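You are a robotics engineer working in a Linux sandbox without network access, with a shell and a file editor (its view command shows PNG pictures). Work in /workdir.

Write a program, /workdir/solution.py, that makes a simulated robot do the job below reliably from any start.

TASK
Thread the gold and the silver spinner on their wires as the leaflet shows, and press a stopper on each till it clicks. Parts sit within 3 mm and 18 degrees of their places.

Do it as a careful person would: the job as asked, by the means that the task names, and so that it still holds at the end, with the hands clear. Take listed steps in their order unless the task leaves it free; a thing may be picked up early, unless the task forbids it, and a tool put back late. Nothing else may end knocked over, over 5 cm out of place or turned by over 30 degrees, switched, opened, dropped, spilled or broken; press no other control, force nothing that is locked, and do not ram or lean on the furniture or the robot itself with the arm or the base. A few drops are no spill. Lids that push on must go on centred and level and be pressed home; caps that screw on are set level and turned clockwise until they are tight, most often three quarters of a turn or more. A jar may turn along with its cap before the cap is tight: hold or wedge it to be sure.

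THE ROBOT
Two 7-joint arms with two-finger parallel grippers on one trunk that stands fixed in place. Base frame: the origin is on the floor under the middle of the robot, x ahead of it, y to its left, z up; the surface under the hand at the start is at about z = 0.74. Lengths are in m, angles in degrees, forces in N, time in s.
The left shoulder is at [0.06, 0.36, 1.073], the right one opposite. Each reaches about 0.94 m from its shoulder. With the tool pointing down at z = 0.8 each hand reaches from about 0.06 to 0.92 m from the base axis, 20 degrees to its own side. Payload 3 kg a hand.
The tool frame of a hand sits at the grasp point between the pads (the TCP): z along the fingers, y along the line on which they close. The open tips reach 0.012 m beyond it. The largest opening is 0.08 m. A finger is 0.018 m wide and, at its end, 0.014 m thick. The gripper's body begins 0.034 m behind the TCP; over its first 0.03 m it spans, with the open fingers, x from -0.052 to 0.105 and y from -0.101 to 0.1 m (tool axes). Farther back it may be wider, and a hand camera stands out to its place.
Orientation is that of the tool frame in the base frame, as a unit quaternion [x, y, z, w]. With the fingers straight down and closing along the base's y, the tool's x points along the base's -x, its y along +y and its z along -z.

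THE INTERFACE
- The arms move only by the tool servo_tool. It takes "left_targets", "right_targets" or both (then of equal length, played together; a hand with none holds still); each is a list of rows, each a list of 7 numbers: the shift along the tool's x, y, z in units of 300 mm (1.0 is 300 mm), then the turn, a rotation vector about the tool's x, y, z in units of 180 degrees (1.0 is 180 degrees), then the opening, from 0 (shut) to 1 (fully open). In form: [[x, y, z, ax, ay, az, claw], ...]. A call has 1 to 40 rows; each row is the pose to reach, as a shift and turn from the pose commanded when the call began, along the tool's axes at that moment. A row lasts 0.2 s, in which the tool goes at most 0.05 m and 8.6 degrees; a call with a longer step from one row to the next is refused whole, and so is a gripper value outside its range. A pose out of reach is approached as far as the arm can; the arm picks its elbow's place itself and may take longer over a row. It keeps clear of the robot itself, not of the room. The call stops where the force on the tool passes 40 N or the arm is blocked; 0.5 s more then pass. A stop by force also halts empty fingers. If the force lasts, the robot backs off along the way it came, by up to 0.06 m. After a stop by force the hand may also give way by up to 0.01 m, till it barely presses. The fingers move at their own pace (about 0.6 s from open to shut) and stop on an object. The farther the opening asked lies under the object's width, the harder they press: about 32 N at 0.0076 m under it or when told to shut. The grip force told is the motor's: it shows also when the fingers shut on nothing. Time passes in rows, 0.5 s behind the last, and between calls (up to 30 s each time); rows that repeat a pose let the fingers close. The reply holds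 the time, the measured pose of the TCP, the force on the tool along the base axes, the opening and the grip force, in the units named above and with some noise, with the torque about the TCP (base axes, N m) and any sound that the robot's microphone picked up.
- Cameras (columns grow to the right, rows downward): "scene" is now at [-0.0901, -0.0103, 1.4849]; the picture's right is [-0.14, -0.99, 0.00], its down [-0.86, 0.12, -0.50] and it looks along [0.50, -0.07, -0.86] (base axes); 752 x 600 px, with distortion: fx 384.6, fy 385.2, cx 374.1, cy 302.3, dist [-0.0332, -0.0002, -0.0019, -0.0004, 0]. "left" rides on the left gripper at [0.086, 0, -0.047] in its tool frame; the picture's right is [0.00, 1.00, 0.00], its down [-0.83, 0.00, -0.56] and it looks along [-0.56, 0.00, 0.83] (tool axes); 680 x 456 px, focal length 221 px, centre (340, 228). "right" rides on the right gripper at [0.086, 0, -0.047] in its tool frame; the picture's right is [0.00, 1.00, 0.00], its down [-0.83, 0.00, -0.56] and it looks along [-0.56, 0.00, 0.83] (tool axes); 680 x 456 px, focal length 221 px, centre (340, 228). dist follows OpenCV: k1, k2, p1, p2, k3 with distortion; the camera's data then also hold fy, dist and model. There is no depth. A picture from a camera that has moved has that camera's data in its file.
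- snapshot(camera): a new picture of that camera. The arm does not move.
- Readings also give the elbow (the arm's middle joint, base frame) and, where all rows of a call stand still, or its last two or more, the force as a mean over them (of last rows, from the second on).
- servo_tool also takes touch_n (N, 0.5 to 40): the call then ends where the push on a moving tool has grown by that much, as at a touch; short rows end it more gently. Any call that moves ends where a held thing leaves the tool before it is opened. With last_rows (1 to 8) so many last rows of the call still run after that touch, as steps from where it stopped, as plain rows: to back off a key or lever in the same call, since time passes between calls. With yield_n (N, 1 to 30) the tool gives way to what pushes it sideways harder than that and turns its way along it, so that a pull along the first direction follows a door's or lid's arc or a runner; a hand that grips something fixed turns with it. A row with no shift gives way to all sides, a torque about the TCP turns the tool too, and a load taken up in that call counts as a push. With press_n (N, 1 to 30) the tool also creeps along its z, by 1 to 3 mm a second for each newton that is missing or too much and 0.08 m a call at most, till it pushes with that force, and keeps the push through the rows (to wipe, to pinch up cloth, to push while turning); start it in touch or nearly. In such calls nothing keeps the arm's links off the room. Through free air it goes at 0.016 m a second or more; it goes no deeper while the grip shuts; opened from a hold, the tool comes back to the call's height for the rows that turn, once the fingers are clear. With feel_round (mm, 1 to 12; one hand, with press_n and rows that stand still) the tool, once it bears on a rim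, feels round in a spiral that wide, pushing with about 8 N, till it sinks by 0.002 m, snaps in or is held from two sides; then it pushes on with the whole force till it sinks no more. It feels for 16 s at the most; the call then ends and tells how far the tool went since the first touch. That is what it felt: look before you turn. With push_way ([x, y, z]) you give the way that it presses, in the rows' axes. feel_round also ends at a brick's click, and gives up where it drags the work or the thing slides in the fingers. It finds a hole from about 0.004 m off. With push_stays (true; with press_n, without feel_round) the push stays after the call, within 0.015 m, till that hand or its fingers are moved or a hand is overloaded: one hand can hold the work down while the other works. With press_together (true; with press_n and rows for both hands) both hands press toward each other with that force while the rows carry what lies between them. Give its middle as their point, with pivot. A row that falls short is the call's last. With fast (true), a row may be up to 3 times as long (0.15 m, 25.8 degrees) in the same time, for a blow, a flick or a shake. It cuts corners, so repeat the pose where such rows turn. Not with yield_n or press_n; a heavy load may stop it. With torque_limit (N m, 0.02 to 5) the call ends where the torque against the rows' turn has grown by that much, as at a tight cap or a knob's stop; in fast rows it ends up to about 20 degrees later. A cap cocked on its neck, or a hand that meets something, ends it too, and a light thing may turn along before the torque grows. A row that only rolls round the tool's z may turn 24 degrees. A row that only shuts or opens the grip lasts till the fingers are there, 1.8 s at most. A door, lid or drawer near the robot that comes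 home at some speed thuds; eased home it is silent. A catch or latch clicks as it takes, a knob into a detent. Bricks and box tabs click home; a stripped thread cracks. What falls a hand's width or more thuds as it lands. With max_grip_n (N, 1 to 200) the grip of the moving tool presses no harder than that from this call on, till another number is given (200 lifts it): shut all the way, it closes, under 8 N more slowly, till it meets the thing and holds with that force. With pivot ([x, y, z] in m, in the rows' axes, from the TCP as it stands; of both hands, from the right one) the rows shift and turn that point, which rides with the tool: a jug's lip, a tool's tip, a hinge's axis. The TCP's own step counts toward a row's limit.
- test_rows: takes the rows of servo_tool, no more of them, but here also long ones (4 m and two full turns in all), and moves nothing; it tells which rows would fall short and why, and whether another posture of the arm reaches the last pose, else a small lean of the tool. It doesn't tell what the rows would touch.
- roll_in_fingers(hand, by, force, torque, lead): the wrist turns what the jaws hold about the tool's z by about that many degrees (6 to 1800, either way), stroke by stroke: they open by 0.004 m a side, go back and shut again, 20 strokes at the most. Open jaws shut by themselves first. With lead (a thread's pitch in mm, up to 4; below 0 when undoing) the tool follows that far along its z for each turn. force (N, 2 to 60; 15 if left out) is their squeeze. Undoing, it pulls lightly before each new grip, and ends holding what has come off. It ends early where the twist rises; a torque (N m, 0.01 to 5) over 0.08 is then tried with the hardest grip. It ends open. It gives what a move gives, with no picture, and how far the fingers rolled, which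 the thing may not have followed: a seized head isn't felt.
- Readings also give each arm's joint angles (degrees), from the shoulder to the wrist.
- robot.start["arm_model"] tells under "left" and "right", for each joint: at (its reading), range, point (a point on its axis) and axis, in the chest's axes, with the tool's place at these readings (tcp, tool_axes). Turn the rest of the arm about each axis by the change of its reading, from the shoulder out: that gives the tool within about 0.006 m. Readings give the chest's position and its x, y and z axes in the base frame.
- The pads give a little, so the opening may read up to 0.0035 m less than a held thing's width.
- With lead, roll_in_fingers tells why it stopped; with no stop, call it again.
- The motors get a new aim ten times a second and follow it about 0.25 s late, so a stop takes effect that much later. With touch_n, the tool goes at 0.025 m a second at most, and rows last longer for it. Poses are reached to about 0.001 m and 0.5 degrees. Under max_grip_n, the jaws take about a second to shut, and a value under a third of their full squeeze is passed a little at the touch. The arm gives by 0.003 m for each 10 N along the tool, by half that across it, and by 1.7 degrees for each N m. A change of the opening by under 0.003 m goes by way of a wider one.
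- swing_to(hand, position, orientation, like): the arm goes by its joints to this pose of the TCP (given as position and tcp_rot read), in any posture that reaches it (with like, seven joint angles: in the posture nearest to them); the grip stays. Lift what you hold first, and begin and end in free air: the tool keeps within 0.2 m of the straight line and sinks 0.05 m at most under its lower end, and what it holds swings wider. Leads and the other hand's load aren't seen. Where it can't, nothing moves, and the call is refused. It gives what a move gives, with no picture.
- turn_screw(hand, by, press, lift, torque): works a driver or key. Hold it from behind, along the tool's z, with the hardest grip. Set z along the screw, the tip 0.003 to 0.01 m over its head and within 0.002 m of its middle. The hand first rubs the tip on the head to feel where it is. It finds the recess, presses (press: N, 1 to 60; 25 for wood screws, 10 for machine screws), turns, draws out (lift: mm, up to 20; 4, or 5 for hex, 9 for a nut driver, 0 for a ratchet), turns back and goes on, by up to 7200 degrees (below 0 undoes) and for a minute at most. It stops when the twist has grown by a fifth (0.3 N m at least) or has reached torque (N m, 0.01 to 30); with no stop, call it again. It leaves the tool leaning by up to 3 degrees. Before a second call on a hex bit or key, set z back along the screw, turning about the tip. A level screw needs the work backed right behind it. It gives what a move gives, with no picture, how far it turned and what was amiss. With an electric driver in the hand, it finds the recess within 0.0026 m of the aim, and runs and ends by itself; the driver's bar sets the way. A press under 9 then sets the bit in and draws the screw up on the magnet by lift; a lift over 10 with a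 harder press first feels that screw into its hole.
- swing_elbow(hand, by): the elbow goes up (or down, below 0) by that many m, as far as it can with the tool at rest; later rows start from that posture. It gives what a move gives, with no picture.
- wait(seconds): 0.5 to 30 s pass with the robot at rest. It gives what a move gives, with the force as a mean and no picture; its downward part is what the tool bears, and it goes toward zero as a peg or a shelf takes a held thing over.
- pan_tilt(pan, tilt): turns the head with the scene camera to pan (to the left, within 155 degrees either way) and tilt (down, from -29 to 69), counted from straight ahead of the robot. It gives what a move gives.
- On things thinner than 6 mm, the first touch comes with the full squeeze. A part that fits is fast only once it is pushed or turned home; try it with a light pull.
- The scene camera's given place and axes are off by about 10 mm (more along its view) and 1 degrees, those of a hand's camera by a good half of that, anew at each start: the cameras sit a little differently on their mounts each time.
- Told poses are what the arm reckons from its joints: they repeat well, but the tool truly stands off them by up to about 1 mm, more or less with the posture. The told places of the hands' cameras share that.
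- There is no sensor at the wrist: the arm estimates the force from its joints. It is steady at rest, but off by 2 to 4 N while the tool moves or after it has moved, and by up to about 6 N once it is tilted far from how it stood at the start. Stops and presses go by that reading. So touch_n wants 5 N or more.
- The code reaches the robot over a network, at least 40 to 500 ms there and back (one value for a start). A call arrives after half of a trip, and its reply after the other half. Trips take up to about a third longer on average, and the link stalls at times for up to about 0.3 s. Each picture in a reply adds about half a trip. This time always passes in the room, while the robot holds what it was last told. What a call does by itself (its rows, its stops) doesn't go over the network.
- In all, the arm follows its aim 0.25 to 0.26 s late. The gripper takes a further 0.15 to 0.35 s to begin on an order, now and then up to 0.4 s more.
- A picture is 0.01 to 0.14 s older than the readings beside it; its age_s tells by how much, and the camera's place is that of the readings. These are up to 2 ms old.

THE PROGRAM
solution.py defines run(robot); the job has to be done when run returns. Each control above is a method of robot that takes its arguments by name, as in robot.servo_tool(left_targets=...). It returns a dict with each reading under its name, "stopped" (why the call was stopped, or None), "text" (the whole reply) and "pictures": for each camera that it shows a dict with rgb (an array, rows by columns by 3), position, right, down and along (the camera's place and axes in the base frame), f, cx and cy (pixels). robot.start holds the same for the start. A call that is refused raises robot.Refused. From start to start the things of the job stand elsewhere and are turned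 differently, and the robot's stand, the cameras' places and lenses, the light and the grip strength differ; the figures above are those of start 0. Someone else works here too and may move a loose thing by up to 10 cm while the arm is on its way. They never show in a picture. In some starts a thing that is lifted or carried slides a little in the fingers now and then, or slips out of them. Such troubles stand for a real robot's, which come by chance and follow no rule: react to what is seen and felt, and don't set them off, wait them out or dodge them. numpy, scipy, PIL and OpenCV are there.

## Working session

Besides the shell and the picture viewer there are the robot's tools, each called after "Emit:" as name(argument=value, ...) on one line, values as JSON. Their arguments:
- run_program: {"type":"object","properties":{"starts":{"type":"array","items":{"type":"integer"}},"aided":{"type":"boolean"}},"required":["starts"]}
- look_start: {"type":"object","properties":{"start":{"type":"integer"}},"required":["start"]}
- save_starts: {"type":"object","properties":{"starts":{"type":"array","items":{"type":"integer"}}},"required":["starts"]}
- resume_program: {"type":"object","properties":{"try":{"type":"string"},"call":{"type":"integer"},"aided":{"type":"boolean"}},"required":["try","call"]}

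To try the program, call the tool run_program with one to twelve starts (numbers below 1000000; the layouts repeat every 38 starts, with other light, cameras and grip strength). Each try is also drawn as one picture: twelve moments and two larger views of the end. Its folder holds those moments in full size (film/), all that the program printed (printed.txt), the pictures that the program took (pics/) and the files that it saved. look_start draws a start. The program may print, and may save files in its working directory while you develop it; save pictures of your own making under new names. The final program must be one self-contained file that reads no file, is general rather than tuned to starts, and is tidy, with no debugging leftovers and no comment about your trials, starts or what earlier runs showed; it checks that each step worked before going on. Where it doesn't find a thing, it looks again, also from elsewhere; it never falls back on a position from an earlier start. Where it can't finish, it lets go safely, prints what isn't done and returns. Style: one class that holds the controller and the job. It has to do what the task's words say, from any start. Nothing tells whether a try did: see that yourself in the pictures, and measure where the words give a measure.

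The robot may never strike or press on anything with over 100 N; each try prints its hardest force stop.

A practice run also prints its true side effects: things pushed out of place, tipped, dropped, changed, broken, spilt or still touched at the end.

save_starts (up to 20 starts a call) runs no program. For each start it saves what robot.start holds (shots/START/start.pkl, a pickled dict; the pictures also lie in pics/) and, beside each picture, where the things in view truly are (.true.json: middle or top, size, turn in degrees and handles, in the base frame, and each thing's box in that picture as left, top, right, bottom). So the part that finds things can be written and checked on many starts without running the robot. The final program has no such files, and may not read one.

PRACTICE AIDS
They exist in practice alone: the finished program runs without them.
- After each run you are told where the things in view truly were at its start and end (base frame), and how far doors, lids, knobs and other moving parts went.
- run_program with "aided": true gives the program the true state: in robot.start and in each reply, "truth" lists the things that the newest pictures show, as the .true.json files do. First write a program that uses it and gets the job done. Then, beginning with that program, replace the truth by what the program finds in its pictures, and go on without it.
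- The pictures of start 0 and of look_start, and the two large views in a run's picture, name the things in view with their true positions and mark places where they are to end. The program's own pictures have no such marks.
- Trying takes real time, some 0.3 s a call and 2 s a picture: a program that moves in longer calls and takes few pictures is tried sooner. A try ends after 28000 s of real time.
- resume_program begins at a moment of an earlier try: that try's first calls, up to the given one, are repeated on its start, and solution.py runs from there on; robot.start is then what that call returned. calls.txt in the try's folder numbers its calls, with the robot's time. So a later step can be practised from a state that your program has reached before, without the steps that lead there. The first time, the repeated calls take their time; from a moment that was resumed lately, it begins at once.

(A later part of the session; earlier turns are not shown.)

```bash
cd /workdir; cat src/90_job.py
```

```text
# ---------------------------------------------------------------- the job

class SpinnerJob:
    """Drives the robot through the job. A step that doesn't work raises RuntimeError and is tried anew."""

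    def __init__(self, robot):
        self.robot, self.reading = robot, robot.start
        self.mounts, self.gains = {}, dict.fromkeys(SIDE, 1.0)
        for self.hand in ("right", "left"):
            self.mounts[self.hand] = inverse(self.tool()) @ told_camera(robot.start["pictures"][self.hand])
        self.opening = 0.08
        self.bench = None
        self.surveys = 0
        self.loose = []  # sightings of the parts that lie on the bench
        self.held = None  # the sighting, in the tool frame, of the part in the fingers
        self.stacks = ([], [])  # sightings, in the jig's frame, of the parts on each wire
        self.lost = {}  # by the name of its sort, the place where a part went missing
        self.refuted = []  # sightings that a closer look didn't bear out
        self.unreached = []  # hands and the tool poses that they didn't get to
        self.abandoned = {}  # by wire, why work on it was given up
        self.deeds = []  # what has been done so far, and to which sort of part
        self.strokes = []  # the figures of the best strokes that were planned so far
        self.slid = np.zeros(3)  # how far the jig has been shoved
        self.snags = []  # clouds of points where the fingertips came down on something unforeseen

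    # ------------------------------------------------------------ the controller

    def read(self, name):
        return np.array(self.reading[f"{self.hand}_{name}"])

    def tool(self):
        return pose(self.read("position"), Rotation.from_quat(self.read("tcp_rot")).as_matrix())

    def heard(self, sound):
        return sound in self.reading.get("heard", "")

    def is_at(self, goal, distance, degrees):
        error = inverse(goal) @ self.tool()
        return length(place_of(error)) < distance and length(rotation_vector(turn_of(error))) < degrees * DEG

    def play(self, poses, **options):
        """Goes through tool poses; tells whether nothing stopped the hand."""
        rows = rows_for(self.tool(), np.array(poses), self.opening)
        self.reading = self.robot.servo_tool(**{f"{self.hand}_targets": rows}, **options)
        if self.held and self.read("gripper_width") < 3 * MM:
            name, self.held = self.held.sort.name, None
            self.lost[name] = place_of(self.tool())
            raise RuntimeError(f"the {name} is not in the fingers")
        return not self.reading["stopped"]

    def move(self, goal, step=0.045, **options):
        """Goes straight to a tool pose and comes to rest. A tiny turn is left out, as it would only shake the tool."""
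        if self.is_at(goal, np.inf, 0.8):
            goal = pose(place_of(goal), turn_of(self.tool()))
        for _ in range(3):
            poses = way(self.hand, self.tool(), goal, step)
            if len(poses) <= 20:
                return self.play([*poses, goal, goal], **options)
            if not self.play(poses[:20], **options):
                break
        return False

    def shift(self, vector, step=0.01, **options):
        return self.move(shifted(self.tool(), vector), step, **options)

    def settle(self, goal):
        """Takes out what is left of the error in the tool's place."""
        for _ in range(3):
            if not self.is_at(goal, 0.45 * MM, np.inf):
                self.shift(place_of(goal) - place_of(self.tool()), 2 * MM)

    def reach(self, goal, step=0.045, **options):
        """Goes straight to a tool pose and makes sure that the hand got there."""
        if not (self.move(goal, step, **options) and self.is_at(goal, 5 * MM, 3)):
            self.unreached.append((self.hand, goal))
            raise RuntimeError(f"the {self.hand} hand didn't arrive ({self.reading['stopped'] or 'it fell short'})")

    def travel(self, goal):
        """Goes to a tool pose over whatever is in the way."""
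        for stop in plan_route(self.hand, self.tool(), goal, self.opening, self.reliefs()[14])[:-1]:
            if not (self.is_at(stop, 3 * MM, 1) or np.allclose(stop, goal) or self.move(stop)):
                raise RuntimeError(f"the {self.hand} hand was stopped on its way ({self.reading['stopped']})")
        self.reach(goal)

    def set_jaws(self, opening, **options):
        self.opening = opening
        self.play([self.tool()] * 3, **options)

    def let_go(self, opening):
        self.held = None
        self.set_jaws(opening)
        self.shift(30 * MM * Z)

    def withdraw(self, station=PARK):
        """Rises and goes by the joints to a station, which also keeps the elbow from drifting toward the wall."""
        self.shift(max(1.0 - self.tool()[2, 3], 0) * Z, 0.045)
        goal = own_side(self.hand, *station)
        self.reading = self.robot.swing_to(hand=self.hand, position=place_of(goal).tolist(), like=EASY_POSTURE,
                                           orientation=Rotation.from_matrix(turn_of(goal)).as_quat().tolist())

    def use(self, hand):
        if hand != self.hand:
            self.withdraw()
            self.hand = hand

    def look(self):
        picture = self.robot.snapshot(camera=self.hand)["pictures"][self.hand]
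        return self.view_of(picture, self.tool())

    def view_of(self, picture, tool):
        rgb = np.uint8(np.minimum(picture["rgb"] * self.gains[self.hand], 255))
        return make_view({**picture, "rgb": rgb}, tool, self.mounts[self.hand], self.read("gripper_width"))

    def aversion(self, hand, tools):
        """The cost of changing hands, of turning the tool, and of poses like those that weren't reached."""
        def turn_from(tool):
            return np.arccos(np.clip((np.sum(turn_of(tools) * turn_of(tool), axis=(-1, -2)) - 1) / 2, -1, 1)) / DEG

        costs = np.minimum(turn_from(self.tool()) / 100, 0.4) if hand == self.hand else 0.8
        for its_hand, tool in self.unreached:
            near = (its_hand == hand) & (length((place_of(tools) - place_of(tool))[..., :2]) < 0.03)
            costs = costs + near * excess(turn_from(tool), 20, 10)
        return costs

    def can_reach(self, goal):
        """Asks the robot whether the hand gets to a tool pose from above."""
        above = shifted(goal, max(0.95 - goal[2, 3], 0) * Z)
        rows = rows_for(self.tool(), np.array([*way(self.hand, self.tool(), above)[::-3][::-1], goal]), 0.04)
        if "fall short" in self.robot.test_rows(**{f"{self.hand}_targets": rows})["text"]:
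            self.unreached.append((self.hand, goal))
            return False
        return True

    def choose_stance(self, tools, costs, width, reliefs):
        """The best of some tool poses that the robot says it can reach."""
        for _ in range(8):
            stance = best_stance(self.hand, tools, costs + strain(self.hand, tools) + self.aversion(self.hand, tools),
                                 width, reliefs)
            if not stance:
                break
            if self.can_reach(stance.tool):
                return stance
        raise RuntimeError(f"there is no room for the {self.hand} hand")

    def look_at(self, place, height, earlier=(), side=X, leeway=180):
        """A view of a place with the tool that high over it: from within some degrees of a side, but unlike the earlier ones."""
        yaw, pitch, retreat = grid(np.arange(0, 360, 15), [-25, 0, 25], [0, 0.03, 0.07, 0.12]).T
        homeward = unit(place_of(own_side(self.hand, *HOME)) - place)
        tools = pose(place + height * Z + np.outer(retreat, homeward), attitude(yaw, pitch))
        sides = unit(tools[:, :3, 0] * [1, 1, 0])
        costs = np.abs(pitch) / 15 + retreat / 0.02 + excess(angle_between(sides, side) / DEG, leeway, leeway + 100)
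        costs += sum(excess(dot(sides, unit(view.tool[:3, 0] * [1, 1, 0])), -0.3, 0.7) for view in earlier)
        self.opening = 0.0 if self.held else WIDE
        self.travel(self.choose_stance(tools, costs, 0.036, self.reliefs()).tool)
        return self.look()

    # ------------------------------------------------------------ knowing the bench

    def reliefs(self, without=None, wires=(0, 1), jig=None):
        """What the hands have to keep clear of, or would have to with the jig at another pose."""
        bench = self.bench if jig is None else with_jig(self.bench, jig)
        clouds = [cloud_of(part) for part in self.loose if part is not without] + self.snags
        clouds += [apply(bench.jig, cloud_of(part)) for part in sum(self.stacks, []) if part is not without]
        return obstacles(bench, clouds, wires)

    def survey(self):
        """Looks the bench over with both hands, each time from somewhat other places, and finds what lies on it."""
        sway = np.sin(self.surveys * np.array([2.1, 4.0, 0, 1.3, 2.6])) * [0.02, 0.05, 0, 25, 8]
        self.surveys += 1
        views = []
        for hand in sorted(SIDE, key=lambda hand: (hand == self.hand) == (self.bench is None)):
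            self.use(hand)
            self.opening = 0.08
            shots = []
            for station in SURVEY:
                (self.pass_by if self.bench else self.move)(own_side(hand, *(station + sway)))
                shots.append((self.robot.snapshot(camera=hand)["pictures"][hand], self.tool()))
            if not self.bench:
                self.mounts[hand] = true_mount([self.view_of(*shot) for shot in shots], self.opening)
                self.gains[hand] *= table_white([self.view_of(*shot) for shot in shots])
            views += [self.view_of(*shot) for shot in shots]
        if not self.bench:
            self.find_bench(views)
        self.check_jig(views[-1])
        self.check_boards(views[::3])
        wanted = [sorts[wire] for wire in (0, 1) for sorts in STEPS[len(self.stacks[wire]):]]
        self.loose = find_parts(wanted, views, self.bench, self.refuted)

    def pass_by(self, station):
        """Goes as near to a place to look from as there is room for."""
        reliefs = self.reliefs()
        stations = way(self.hand, own_side(self.hand, *HOME), station, 0.02)
        stance = best_stance(self.hand, stations, np.linspace(1, 0, len(stations)), 0.066, reliefs)
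        for stop in plan_route(self.hand, self.tool(), stance.tool, self.opening, reliefs[14]):
            if not self.is_at(stop, 3 * MM, 1):
                self.move(stop)

    def find_bench(self, views):
        self.bench = find_fixtures([view for k, view in enumerate(views) if k % len(SURVEY) in (0, 3, 5)])
        if not self.bench:
            raise RuntimeError("the jig, the boards and the leaflet don't all show")
        self.place_jig(self.bench.jig)

    def jig_form(self, topmost=0):
        return jig_shape([len(stack) for stack in self.stacks], topmost)

    def place_jig(self, jig):
        self.bench = with_jig(self.bench, jig)

    def check_jig(self, view):
        """Tells whether a view shows the jig elsewhere than it was, and takes note if so."""
        former = self.bench.jig
        jig, quality = find_jig(view, self.jig_form(), former)
        if quality > 0.5 and quality > fit(self.jig_form(), former, [view], FLAT)[1] + 0.1:
            self.place_jig(jig)
        return length(apply(self.bench.jig - former, JIG_SOLE)).max() > 3 * MM

    def check_boards(self, views):
        """Takes note if views show that a board has been pushed, and the parts on it along with it."""
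        for number, board in enumerate(self.bench.boards):
            if (moved := moved_board(board, views)) is not None:
                for part in self.loose:
                    if np.all(np.abs(place_of(inverse(board) @ part.pose)[:2]) < (0.1, 0.09)):
                        part.pose = moved @ inverse(board) @ part.pose
                self.bench.boards[number] = moved
                self.place_jig(self.bench.jig)

    def fit_jig(self, views):
        """Fits the jig's pose to close views; tells whether they show it where it was, and seeks it if not.

        The topmost parts on the wires stand in for the labels where those are out of the picture.
        """
        form, least = pictured(self.jig_form(), self.bench.jig, views[-1]), 0.42
        if len(form.creases) < 20:
            form, least = pictured(self.jig_form(2), self.bench.jig, views[-1]), 0.3
        jig, quality = fit(form, self.bench.jig, views, [MM, MM, 0, 0, 0, DEG], reach=4)
        if quality < 0.6 and self.check_jig(views[-1]):
            return False
        if quality > least:
            self.place_jig(jig)
        else:
            self.seek_jig()
        return quality > least

    def seek_jig(self):
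        views = []
        for least in (0.55, 0.5, 0.45, 0.4):
            views.append(self.look_at(place_of(self.bench.jig), 0.24, views))
            jig, quality = find_jig(views[-1], self.jig_form(), self.bench.jig)
            if quality > least:
                return self.place_jig(jig)
        raise RuntimeError("the jig doesn't show")

    def search_near(self, place, sort):
        """Looks for a part on the bench round a place."""
        views = []
        for _ in range(3):
            views.append(self.look_at(np.array([*place[:2], TABLE]), 0.16, views))
        self.check_boards(views)
        self.loose = find_parts([sort], views, self.bench, self.refuted, self.loose, place)

    def locate(self, sort):
        """A sighting of a loose part of that sort. One that isn't known is sought where it was lost, then everywhere."""
        if sort.name in self.lost:
            self.search_near(self.lost.pop(sort.name), sort)
        for last in (False, False, True):
            parts = [part for part in self.loose if part.sort is sort]
            if parts:
                return max(parts, key=lambda part: part.rating)
            if not last:
                self.survey()
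        raise LookupError(f"the {sort.name} isn't to be seen")

    def forget(self, part):
        self.loose = [other for other in self.loose if other is not part]
        self.snags = []

    def lose(self, part):
        self.forget(part)
        self.lost[part.sort.name] = middle_of(part)

    # ------------------------------------------------------------ picking up

    def plan(self, planner, *arguments):
        """The best of a planner's plans that the robot says it can follow, or None."""
        for _ in range(8):
            plan = planner(*arguments, self.aversion)
            if not plan:
                break
            self.use(plan.hand)
            if self.can_reach(plan.pick.tool) and self.can_reach(plan.place.tool):
                return plan
        return None

    def goal_on(self, wire):
        return wire_goal(self.bench.jig, wire, len(self.stacks[wire]), self.reliefs(wires=[1 - wire]))

    def options(self, part, wire):
        """What can be done about a part: deeds, their costs over that of the grip, their planners and what those take.

        The part is threaded at once. If it lies awkwardly, it is first laid on a free patch of the table
< truncated lines 302-339 >
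..., clear, evenly_lit=False)
            if seen.rating > (0.25 if sort.family == "blade" else 0.2) and score(sort.shape, seen.pose[None], newest) > 0.14:
                part.pose, part.rating = seen.pose, seen.rating
            elif times_refuted(part, self.refuted) % 2:
                return
            else:
                self.refuted.append(part)
                self.lose(part)
                raise RuntimeError(f"the {sort.name} isn't where it was seen")
        views += newest

    def lookout(self, plan, height):
        """The tool pose at that height over a plan's grip, or higher if the wide open fingers need it."""
        tool = shifted(plan.pick.tool, height * Z)
        return shifted(tool, max(3 * MM - headroom(self.reliefs()[3], apply(tool, fingers(0, WIDE))), 0) * Z)

    def examine(self, part, plan, views):
        """Comes down toward a part while looking at it, and looks from other sides too if that leaves a doubt."""
        self.opening = WIDE
        if plan.deed == "shove":
            return self.observe(part, self.look_at(middle_of(part), 0.1, views), views)
        for height in (0.1, 0.055, 0.02):
            self.travel(self.lookout(plan, height))
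            self.observe(part, self.look(), views)
        for _ in range(7 - len(views)):
            if in_doubt(part, views, self.bench):
                self.observe(part, self.look_at(middle_of(part), 30 * MM, views[2:]), views)

    def approach(self, part, wire):
        """Brings a hand just over a part, with a fresh sighting of it; returns the plan for it."""
        plan, views = self.choose_plan(part, wire), {hand: [] for hand in SIDE}
        for _ in range(3):
            self.examine(part, plan, views[plan.hand])
            plan = self.choose_plan(part, wire)
            if plan.deed == "shove" or self.is_at(self.lookout(plan, 0.02), 12 * MM, 17):
                return plan
        self.travel(self.lookout(plan, 0.02))
        return plan

    def descend(self, tool, opening):
        """Lowers the fingers to a tool pose, feeling for anything that is in their way."""
        self.opening = opening
        self.reach(shifted(tool, max(self.tool()[2, 3] - tool[2, 3], 0) * Z))
        if not self.move(shifted(tool, 3 * MM * Z), 5 * MM, touch_n=8):
            jaws = fingers(opening, opening)
            self.snags.append(apply(self.tool(), jaws[jaws[:, 2] > 11 * MM]))
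            raise RuntimeError("the fingers met something on their way down")
        self.shift(place_of(tool) - place_of(self.tool()), 1.5 * MM)

    def pick_up(self, part, plan):
        """Grips a part and lifts it clear."""
        exact = plan.deed == "thread"
        self.descend(plan.pick.tool, plan.pick.opening)
        self.forget(part)
        frame = plan.pick.tool @ inverse(plan.grip) if exact else part.pose
        self.held = altered(part, pose=inverse(self.tool()) @ frame)
        self.refuted.append(part)  # until the fingers have met it
        self.set_jaws(0)
        self.refuted.pop()
        if exact and abs(self.read("gripper_width") + 1.3 * MM - plan.width) > 2 * MM:
            self.let_go(plan.pick.opening)
            self.loose.append(part)
            raise RuntimeError(f"the fingers didn't close squarely on the {part.sort.name}")
        self.held.pose[1, 3] *= not exact
        self.shift(25 * MM * Z, 5 * MM)

    def push(self, part, plan):
        """Feels for the ground beside a part, and skims along it to push the part."""
        self.descend(shifted(plan.pick.tool, 2 * MM * Z), plan.pick.opening)
        self.creep(5 * MM, MM, 3.5)
        for lift in (2 * MM, MM):
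            self.shift(lift * Z)
            if self.shift(place_of(plan.place.tool - self.tool()) * [1, 1, 0], 5 * MM, touch_n=10):
                break
        part.pose = pushed(part, np.array([[plan.pick.tool, self.tool()]]), self.opening, 0.5)[0, -1]
        self.lose(part)
        self.shift(3 * MM * unit(place_of(plan.pick.tool - plan.place.tool)))
        self.shift(30 * MM * Z)

    def shove(self, plan):
        """Pushes the jig to a plan's target stroke by stroke, and sees each time where it got to."""
        target = plan.target
        for _ in range(5):
            former, self.opening = self.bench.jig, plan.pick.opening
            self.travel(self.lookout(plan, 0.02))
            self.descend(plan.pick.tool, plan.pick.opening)
            for _ in range(6):  # the jig is so heavy that it may stop the hand on the way
                start = self.tool()
                if self.move(plan.place.tool, 4 * MM) or self.is_at(start, 1.5 * MM, np.inf):
                    break
            self.shift(4 * MM * unit(place_of(plan.pick.tool - plan.place.tool)))
            self.shift(40 * MM * Z)
            self.place_jig(plan.jig)
            self.seek_jig()
            self.slid += place_of(self.bench.jig - former)
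            if not (plan := self.plan(plan_nudge, self.bench, target, self.reliefs())):
                break

    def set_down(self, tool):
        """Lays the held part on the table under a tool pose."""
        lowest = apply(tool, np.vstack([cloud_of(self.held), fingers(0, 0.03)]))[:, 2].min()
        landing = shifted(tool, (TABLE + MM - lowest) * Z)
        self.travel(shifted(landing, (15 * MM + self.held.sort.extent) * Z))
        self.move(landing, 4 * MM, touch_n=6)
        self.loose.append(altered(self.held, pose=self.tool() @ self.held.pose))
        self.let_go(self.read("gripper_width") + 14 * MM)

    # ------------------------------------------------------------ threading

    def check_seat(self, view):
        """Takes note if a view shows that the held part has slid or turned between the pads."""
        fits = [sight_in_hand(self.held, view, *freedom) for freedom in ((MM, 0), (6 * MM, 0), (6 * MM, 20))]
        best = np.argmax([seen.rating - doubt for seen, doubt in zip(fits, (0, 0.12, 0.27))])
        if best:
            self.held = fits[best]

    def aim(self, wire):
        """Brings the held part just over a wire's tip, measuring both; returns where to let it go.

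        Where the fingers would hide the wire, the first look is taken from farther back.
        """
        sort = self.held.sort
        for _ in range(4):
            goal = self.goal_on(wire)
            place = self.choose_stance(goal.poses @ inverse(self.held.pose), goal.costs, 2 * sort.radius, goal.reliefs)
            place.height, place.spin = goal.heights[place.index], goal.spins[place.index]
            high = self.over_wire(wire, place, WIRE_TIP + sort.half + 45 * MM)
            self.travel(high)
            if high[2, 0] > 0.3:
                self.shift(-0.07 * high[2, 0] * high[:3, 2] * [1, 1, 0])
            views = [self.look()]
            if self.fit_jig(views):
                if not self.is_at(high, 5 * MM, 3):
                    self.reach(high)
                self.reach(self.over_wire(wire, place, WIRE_TIP + sort.half + 10 * MM), 0.012)
                views.append(self.look())
                self.check_seat(views[-1])
                if self.fit_jig(views):
                    return place
        raise RuntimeError(f"the {sort.name} can't be brought over its wire")

    def over_wire(self, wire, place, height):
        """The tool pose that puts the held part on a wire's axis at that height."""
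        return on_wire(self.bench.jig, wire, height, place.spin) @ inverse(self.held.pose)

    def creep(self, depth, step, most):
        """Steps down until something pushes back with that force or snaps; tells whether nothing did."""
        rest, count = self.read("wrist_force"), int(np.ceil(depth / step))
        for _ in range(count):
            self.shift(-depth / count * Z)
            push = self.read("wrist_force") - rest
            if max(push[2], length(push[:2]) / 1.5) > most or self.heard("snap"):
                return False
        return True

    def start_on_wire(self, wire):
        """Feels the held part's bore onto a wire; returns where to let it go."""
        place, sort = self.aim(wire), self.held.sort
        for along, across in ((0, 0), (1, 0), (-1, 0), (0, 1), (0, -1)):
            sideways = self.tool()[:3, 1]
            start = shifted(self.over_wire(wire, place, WIRE_TIP + sort.half + 2 * MM),
                            (along * np.cross(sideways, Z) + across * sideways) * min(sort.radius / 3, 1.8 * MM))
            self.move(start, 3 * MM)
            self.settle(start)
            unhindered = self.creep((7.5 if sort.family == "stopper" else 10) * MM, 2.1 * MM, 4)
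            if unhindered or self.tool()[2, 3] < start[2, 3] - 7 * MM:
                return place
            self.move(shifted(start, 4 * MM * Z), 4 * MM)
            self.check_seat(self.look())
        raise RuntimeError(f"the {sort.name} doesn't go onto its wire")

    def thread(self, wire):
        """Slides the held part down a wire, or presses it on until it clicks if it is a stopper; returns its spin."""
        place = self.start_on_wire(wire)
        depth = self.tool()[2, 3] - self.over_wire(wire, place, place.height)[2, 3]
        if self.held.sort.family == "stopper":
            self.creep(depth + 7 * MM, MM, 15)
            if not self.heard("snap"):
                raise RuntimeError("the stopper didn't click")
        else:
            self.shift(-depth * Z, 4 * MM, touch_n=7)
        self.let_go(place.opening)
        return place.spin

    def inspect(self, wire, step, spin=0.0):
        """Tells whether a step's part shows on its wire, and notes how it and the blade sit; spin is the blade's."""
        views = []
        for _ in range(4):
            tip = on_wire(self.bench.jig, wire, WIRE_TIP, spin)
            views.append(self.look_at(place_of(tip), 30 * MM, views, tip[:3, 0], 105 if step < BLADE_STEP else 45))
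            self.fit_jig(views[-1:])
            for seen_step in sorted({min(step, BLADE_STEP), step}):
                part = sight_on_wire(seen_step, wire, self.bench.jig, views[-1:])
                if shown := part.rating > (0.28 if seen_step == BLADE_STEP else 0.2):
                    self.stacks[wire][seen_step:seen_step + 1] = [altered(part, pose=inverse(self.bench.jig) @ part.pose)]
            if shown:
                return True
        return False

    def blade_spin(self, wire):
        """By how many degrees a wire's blade, if it has one, is turned from pointing outward."""
        for blade in self.stacks[wire][BLADE_STEP:]:
            leaf = apply(inverse(on_wire(np.eye(4), wire, 0)) @ blade.pose, LEAF_WAIST)
            return np.arctan2(leaf[1], leaf[0]) / DEG
        return 0.0

    def turn_blade(self, wire):
        """Swings a wire's blade toward pointing outward, with the open fingers as a fork."""
        blade = self.stacks[wire][BLADE_STEP]
        plan = self.plan(plan_swing, on_wire(self.bench.jig, wire, blade.pose[2, 3]), self.blade_spin(wire),
                         self.reliefs(without=blade))
        if not plan:
            raise RuntimeError(f"there is no room to turn the {WIRES[wire]} blade")
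        self.opening = plan.pick.opening
        self.travel(shifted(plan.pick.tool, 45 * MM * Z))
        self.reach(plan.pick.tool, 5 * MM, touch_n=7)
        self.set_jaws(plan.width)
        self.play(plan.path, touch_n=8)
        self.let_go(plan.pick.opening)
        self.inspect(wire, BLADE_STEP, plan.spin)

    def add_part(self, wire):
        """One try at putting the next part on a wire."""
        step = len(self.stacks[wire])
        sort = STEPS[step][wire]
        if abs(self.read("joint angles")[2]) > 25:
            self.withdraw(HOME)
        part = self.locate(sort)
        plan = self.approach(part, wire)
        self.deeds.append((plan.deed, sort.name))
        if plan.deed == "push":
            return self.push(part, plan)
        if plan.deed == "shove":
            return self.shove(plan)
        self.pick_up(part, plan)
        if plan.deed != "thread":
            self.set_down(plan.place.tool)
        elif not self.inspect(wire, step, self.thread(wire) * (step == BLADE_STEP)):
            self.lost[sort.name] = place_of(on_wire(self.bench.jig, wire, 0))
            raise RuntimeError(f"the {sort.name} isn't on its wire")

    def recover(self):
        """Gets the hand free and empty after a mishap."""
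        if not self.held:
            self.set_jaws(max(self.opening, 12 * MM))
        self.shift(np.clip(0.95 - self.tool()[2, 3], 0, 0.05) * Z)
        if self.held:
            goal = table_goal(self.bench, self.reliefs(), place_of(self.tool()), 0.05, 0)
            self.set_down(self.choose_stance(goal.poses @ pose(turn=FINGERS_DOWN), 0, 0.025, goal.reliefs).tool)

    def attempt(self, action, *arguments):
        """Carries out an action and tells whether it worked; if it didn't, the hand is made free again."""
        for tries, deed in enumerate([lambda: action(*arguments)] + 3 * [self.recover]):
            try:
                deed()
                return tries == 0
            except (RuntimeError, self.robot.Refused) as trouble:
                print(f"Setback: {trouble}.")
        return False

    def do_step(self, step, wire):
        """Gets a step's part onto a wire, and has that wire's blade point outward afterward."""
        try:
            for _ in range(15):
                if wire not in self.abandoned and len(self.stacks[wire]) == step:
                    self.attempt(self.add_part, wire)
        except LookupError as trouble:
            self.abandoned[wire] = trouble
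        if len(self.stacks[wire]) == step:
            self.abandoned.setdefault(wire, "too many tries went wrong")
        for _ in range(6):
            if abs(self.blade_spin(wire)) > 8:
                self.attempt(self.turn_blade, wire)

    def review(self, wire):
        """Looks at a finished spinner once more, and reopens its last step if the stopper isn't there."""
        if len(self.stacks[wire]) == len(STEPS) and not self.inspect(wire, len(STEPS) - 1, self.blade_spin(wire)):
            self.lost[self.stacks[wire].pop().sort.name] = place_of(self.bench.jig)

    def report(self):
        for wire, name in enumerate(WIRES):
            if wire in self.abandoned:
                missing = ", ".join(sorts[wire].name for sorts in STEPS[len(self.stacks[wire]):])
                print(f"Not done: the {name} spinner lacks its {missing}, because {self.abandoned[wire]}.")
            if abs(self.blade_spin(wire)) > 18:
                print(f"Not done: the {name} blade doesn't point outward.")

    def run(self):
        for step, wire in itertools.product(range(len(STEPS)), (0, 1)):
            self.do_step(step, wire)
        for wire in (1, 0):
            self.attempt(self.review, wire)
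            self.do_step(len(STEPS) - 1, wire)
        if not self.attempt(self.withdraw):
            self.attempt(self.withdraw, HOME)
        self.report()


def run(robot):
    SpinnerJob(robot).run()
```

```bash
cd /workdir; sed -n 298,345p src/90_job.py; cat src/65_push.py
```

```text
    def options(self, part, wire):
        """What can be done about a part: deeds, their costs over that of the grip, their planners and what those take.

        The part is threaded at once. If it lies awkwardly, it is first laid on a free patch of the table
        or pushed out of its corner, or the jig makes way for the arm.
        """
        reliefs = self.reliefs(without=part)
        yield "thread", 0, plan_carry, [true_hold(part)], reliefs, self.goal_on(wire)
        patch = table_goal(self.bench, self.reliefs(), place_of(part.pose), 0.02, righting_tilt(part))
        yield "lay", 4, plan_carry, rough_holds(part), reliefs, patch
        if part.sort.family == "blade":
            yield "lay by the leaf", 6, plan_carry, [leaf_hold(part)], reliefs, patch
        yield "push", 6.5, plan_push, part, reliefs, self.strokes
        yield "shove", 8, plan_shove, part, patch, self.bench, self.slid, self.reliefs

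    def choose_plan(self, part, wire):
        """The cheapest plan for a part; a deed costs more each time that it has to be repeated."""
        best = None
        for deed, extra, *planning in self.options(part, wire):
            extra += 2 * self.deeds.count((deed, part.sort.name))
            plan = (not best or best.cost > extra + 2.5) and self.plan(*planning)
            if plan and (not best or plan.pick.cost + extra < best.cost):
                best = altered(plan, deed=deed, cost=plan.pick.cost + extra)
        if not best:
            self.lose(part)
            raise RuntimeError(f"there is no way to grip the {part.sort.name}")
        self.use(best.hand)
        return best

    def observe(self, part, view, views):
        """Adds a view to those of a loose part and brings its sighting up to date.

        A part that has been found again just where it seemed to be missing is taken to lie in a shadow.
        """
        if self.tool()[2, 3] > TABLE + 0.09:
            self.check_boards([view])
            if self.check_jig(view):
                raise RuntimeError("the jig has been moved")
        sort, newest = part.sort, windows([view], middle_of(part), part.sort.extent + 20 * MM)
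        if clear_views(part, newest, self.bench.ground):
            clear = clear_views(part, views, self.bench.ground) + newest
            seen = rated(sort, sight(sort, middle_of(part), clear, self.bench, 5 * MM).pose, clear, evenly_lit=False)
            if seen.rating > (0.25 if sort.family == "blade" else 0.2) and score(sort.shape, seen.pose[None], newest) > 0.14:
                part.pose, part.rating = seen.pose, seen.rating
            elif times_refuted(part, self.refuted) % 2:
                return
            else:
                self.refuted.append(part)
# ---------------------------------------------------------------- planning pushes
# A stroke is a straight and level path of the tool on which a fingertip skims the ground toward a part.

PUSHING = (6 * MM, 78 * MM)  # the openings at which the fingers push together and singly
# The spans of a stroke's figures: the tool's yaw, pitch and roll, which finger leads, the heading,
# how far beside and before the part it begins (in shares of the part's size) and its length.
STROKE_SPANS = np.array([(-30, 390), (-45, 45), (-15, 15), (-1, 1), (-30, 390), (-1, 1), (0.3, 1), (0.03, 0.13)])
FINGER_CORE = np.array([(-5, -3.5, -200), (5, 3.5, 10)]) * MM  # a box that lies 4 mm under the skin of a finger


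def rested(part, frames, ground):
    """The poses in which a part comes to rest after it was pushed to these."""
    sort, rest = part.sort, part.sort.rests[nearest_rest(part.sort, part.pose)[0]]
    yaws = yaw_of(turn_of(frames @ inverse(part.pose) @ true_hold(part).poses[0]) @ yawed_rolled_tilted(rest).T)
    return rest_poses(sort, apply(frames, sort.middle), rest + np.outer(yaws, X), ground)


def awkwardness(sort, frames, reliefs):
    """About what it would cost to pick a part up, for each of some poses that differ in place and yaw alone."""
    part = Record(sort=sort, pose=frames[0])
    held = true_hold(part)
    spin, pitch, offset = grid(both_ways(25, 25) if len(held.leaf) else [0], spaced(-105, 105, 15), [-4, 4]).T
    grips = pose(held.waist * Z, attitude(spin, pitch)) @ pose((np.outer(offset, X) - 8.5 * Z) * MM)
    grips = inverse(part.pose) @ held.poses[::2, None] @ grips
    costs = 12 * np.sin(spin * DEG) ** 2 + excess(lean_of(part.pose @ grips), 42, 55)
    usable = (costs < 6) & ~np.array([[pinches(held.leaf, grip) for grip in row] for row in grips])
    tools, jaws, least = frames[:, None] @ grips[usable], fingers(held.width, held.width + 2 * min(GAPS)), np.inf
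    for hand in SIDE:
        postures = costs[usable] + strain(hand, tools)
        likely = np.arange(len(tools))[:, None], np.argsort(postures + crowding(hand, tools, jaws, reliefs, 16))[:, :5]
        least = np.minimum(least, np.min(postures[likely] + crowding(hand, tools[likely], jaws, reliefs, 300), 1, initial=1e6))
    return least


def pushed(part, paths, opening, friction):
    """For each of some strokes, the poses through which it slides a part, given the friction at the finger."""
    frames, stride = [np.tile(part.pose, (len(paths), 1, 1))], place_of(paths[:, -1] - paths[:, 0]) / 80
    for count in range(80):
        tools, points = shifted(paths[:, 0], count * stride), apply(frames[-1], part.sort.outside)
        away = apply(inverse(tools), points)
        away[..., 1] -= np.sign(away[..., 1]) * (opening / 2 + 7 * MM)
        away -= np.clip(away, *FINGER_CORE)
        contact, middle = (np.arange(len(paths)), length(away).argmin(1)), apply(frames[-1], part.sort.middle)
        normal = unit(np.einsum("nij,nj->ni", turn_of(tools), away[contact]) * [1, 1, 0] + 0.01 * stride)
        sideways, lever = np.cross(Z, normal), np.cross(Z, points[contact] - middle) / part.sort.footing
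        sticking = stride - lever * (dot(lever, stride) / (1 + dot(lever, lever)))[:, None]
        slant = np.clip(dot(sticking, sideways) / np.maximum(dot(sticking, normal), 1e-9), -friction, friction)
        force = normal + slant[:, None] * sideways
        depth = np.clip(4 * MM - length(away[contact]), 0, 1.5 * length(stride))
        shift = force * (depth / np.maximum(1 + dot(lever, force) * dot(lever, normal), 0.5))[:, None]
        turn = rotation(np.outer(dot(lever, shift) / part.sort.footing, Z))
        frames.append(pose(middle + shift, turn) @ pose(-middle) @ frames[-1])
    return np.stack(frames[::5], 1)


def strokes_for(figures, part, opening, relief):
    """The strokes that rows of figures describe, and which of them begin clear of the part and low enough to meet it."""
    yaw, pitch, roll, side, heading, aside, before, distance = figures.T
    ahead, turns = spun(heading) @ X, attitude(yaw, pitch) @ rotation(np.outer(roll * DEG, X))
    starts = (middle_of(part) + part.sort.extent * aside[:, None] * np.cross(Z, ahead)
              - (part.sort.extent + 22 * MM) * before[:, None] * ahead)
    tools = pose(starts, turns) @ pose(np.outer(np.sign(side), (opening / 2 + 7 * MM) * Y) - 12 * MM * Z)
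    paths = shifted(tools[:, None], np.linspace(0, distance[:, None] * ahead, 13, axis=1))
    jaws, cloud = fingers(opening, opening), cloud_of(part)
    tips = apply(paths, jaws[jaws[:, 2] > 11 * MM][:16])
    lifts = 1.6 * MM - headroom(relief, tips).min(1)
    paths[..., 2, 3] += lifts[:, None]
    clear = headroom(heaped(relief, [cloud + circle(4 * MM, 12)[:, None] + 4 * MM * Z]), apply(paths[:, 0], jaws[:300])) > 0
    return paths, clear & (tips[..., 2].min((1, 2)) + lifts < cloud[:, 2].max() - 6 * MM)


def rate_strokes(hand, opening, paths, costs, part, reliefs):
    """The full costs of the likelier strokes, which tell above all how hard it is to grip the part afterward."""
    jaws, ends = fingers(opening, opening), paths[:, [0, -1]]
    costs = costs + worst(strain(hand, ends) + lean_of(ends) / 20)
    some = np.flatnonzero(costs < 12)
    some = some[costs[some] + worst(crowding(hand, ends[some], jaws, reliefs, 250)) < 12][:200]
    totals = np.full(len(paths), np.inf)
    totals[some] = [costs[index] + crowding(hand, paths[index], jaws, reliefs).max() for index in some]
    for sway, friction in ((2 * MM, 0.2), (-2 * MM, 0.2), (0, 1.0))[:3 * len(some)]:
        astray = sway * np.cross(Z, unit(place_of(paths[some, -1:] - paths[some, :1])))
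        frames = pushed(part, shifted(paths[some], astray), opening, friction)
        jams = np.count_nonzero(clearances(reliefs[1], apply(frames, part.sort.outside)) < -2.5 * MM, axis=-1)
        idle = length(apply(frames[:, -1], part.sort.outside) - apply(part.pose, part.sort.outside)).max(1) < 10 * MM
        grip_costs = awkwardness(part.sort, rested(part, frames[:, -1], reliefs[1]), reliefs)
        totals[some] += (jams.max(1) - jams[:, 0] + UNFIT * idle + 4 * np.log1p(grip_costs)) / 3
    return totals


def plan_push(part, reliefs, favourites, aversion):
    """A stroke that pushes a part to where it is easier to grip, or None. Its figures join the favourites.

    Strokes are drawn by lot, and then again and again ever closer round the best ones.
    """
    def best_of(figures, hand, opening):
        paths, usable = strokes_for(figures, part, opening, reliefs[3])
        costs = rate_strokes(hand, opening, paths, np.where(usable, aversion(hand, paths[:, 0]), np.inf), part, reliefs)
        best = np.argsort(costs)[:12]
        pick = Record(tool=paths[best[0], 0], opening=opening, cost=(costs[best[0]] + 20 * opening) / 3)
        return Record(hand=hand, pick=pick, place=Record(tool=paths[best[0], -1]), figures=figures[best])

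    def near(figures, spread, count):
        return np.vstack([figures, np.clip(lots.normal(np.tile(figures, (count, 1)), spread * (high - low)), low, high)])

    lots, (low, high) = np.random.default_rng(len(favourites)), STROKE_SPANS.T
    drawn = np.vstack([*(near(figures, 0.01, 15) for figures in favourites[-3:]), lots.uniform(low, high, (15000, len(low)))])
    plans = [best_of(drawn, hand, opening) for hand in SIDE for opening in PUSHING]
    for spread, count in ((0.08, 2), (0.05, 1), (0.025, 1)):
        plans.sort(key=lambda plan: plan.pick.cost)
        plans = [best_of(near(plan.figures, spread, 150), plan.hand, plan.pick.opening) for plan in plans[:count]]
    favourites.append(plans[0].figures[:1])
    plans[0].pick.cost += np.clip(2 * plans[0].pick.cost - 10, 0, 4)  # for the further pushes that it will take
    return plans[0] if plans[0].pick.cost < 16.5 else None


# ---------------------------------------------------------------- planning to shove the jig

JIG_LEEWAY = 43 * MM  # how far the jig may end from where it stood
JIG_FOOTING = 0.1  # how far from its middle it rubs on the table
ARM_GIVE = 5 * MM  # how far the arm gives before the jig slides
JIG_SOLE = block((-99, -36, 1), (99, 36, 1), 4)
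# Where the jig can be pushed, as frames on its sides with x pointing inward.
JIG_TOUCHES = np.array([pose(turn=spun(heading + side)) @ pose(np.array([-depth, aside, 12]) * MM)
                        for heading, depth, asides in ((0, 100, [0]), (90, 37.5, [-85, -45, 0, 45, 85]))
                        for side in (0, 180) for aside in asides])
NO_JIG = pose(-Z)


def plan_nudge(bench, target, reliefs, aversion):
    """A stroke that pushes the jig nearer to a target pose, or None. Its jig is where that should get to."""
    def costs_at_end(hand, tools):
        ends = shifted(tools, (motion @ wanted + 8 * MM) * touch[:3, 0])
        return aversion(hand, tools) + strain(hand, ends) + crowding(hand, ends, fingers(0, 0), fixtures, 300)

    error, fixtures, plans = inverse(bench.jig) @ target, obstacles(with_jig(bench, NO_JIG), []), []
    wanted = place_of(error) + JIG_FOOTING * error[1, 0] * Z
    motions = JIG_TOUCHES[:, :3, 0] + np.cross(place_of(JIG_TOUCHES), JIG_TOUCHES[:, :3, 0]) * Z / JIG_FOOTING
    gains, (back, yaw) = unit(motions) @ wanted, grid([14, 20, 26, 32], np.arange(0, 360, 90)).T
    for touch, motion, gain in zip(bench.jig @ JIG_TOUCHES, motions, gains):
        x, y, turn = gain * unit(motion)
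        after = bench.jig @ pose([x, y, 0], rotation(turn / JIG_FOOTING * Z))
        tips = touch @ pose(np.outer(-back * MM, X), attitude(yaw))
        if gain > max(gains.max() / 2, 4 * MM) and headroom(fixtures[1], apply(after, JIG_SOLE)) > 0:
            if plan := best_sweep(tips[:, None], back / 20 + 12 * (1 - gain / gains.max()), MM, reliefs, costs_at_end):
                jaws = apply(inverse(touch) @ plan.pick.tool, fingers(plan.pick.opening, plan.pick.opening))
                distance = motion @ wanted + ARM_GIVE - jaws[jaws[:, 2] < 13 * MM, 0].max()
                plans.append(altered(plan, jig=after, place=Record(tool=shifted(plan.pick.tool, distance * touch[:3, 0]))))
    return min(plans, key=lambda plan: plan.pick.cost, default=None)


def plan_shove(part, goal, bench, slid, reliefs_for, aversion):
    """The first stroke toward a target pose of the jig that lets the arm carry a part off to a goal; or None.

    The jig has been slid so far already. reliefs_for gives the reliefs without a part or with the jig elsewhere.
    """
    def grip_cost(target):
        carry = plan_carry(rough_holds(part)[:1], reliefs_for(without=part, jig=target), goal, aversion, UNFIT)
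        return carry.pick.cost if carry else np.inf

    if grip_cost(NO_JIG) > UNFIT / 2:
        return None
    slides = square(JIG_LEEWAY, 11 * MM) @ turn_of(bench.jig).T
    targets = shifted(bench.jig, slides[(length(slides) < JIG_LEEWAY + MM) & (length(slides - slid) > 8 * MM)] - slid)
    targets = targets[headroom(obstacles(with_jig(bench, NO_JIG), [])[3], apply(targets, JIG_SOLE)) > 0]
    on_parts = headroom(reliefs_for(jig=NO_JIG)[3], apply(targets, JIG_SOLE)) < 0
    travels = np.abs(place_of(inverse(bench.jig) @ targets)).sum(1)
    costs = 6 * on_parts + travels / (20 * MM) + [grip_cost(target) for target in targets]
    for best in np.argsort(costs)[:np.count_nonzero(costs < UNFIT)]:
        jig, strokes = bench.jig, []
        while len(strokes) < 4 and (stroke := plan_nudge(altered(bench, jig=jig), targets[best], reliefs_for(jig=jig), aversion)):
            jig = stroke.jig
            strokes.append(stroke)
        if strokes and length(apply(jig, JIG_SOLE) - apply(targets[best], JIG_SOLE)).max() < 8 * MM:
            strokes[0].pick.cost = (costs[best] + max(stroke.pick.cost for stroke in strokes)) / 3
            return altered(strokes[0], target=targets[best])
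    return None
```

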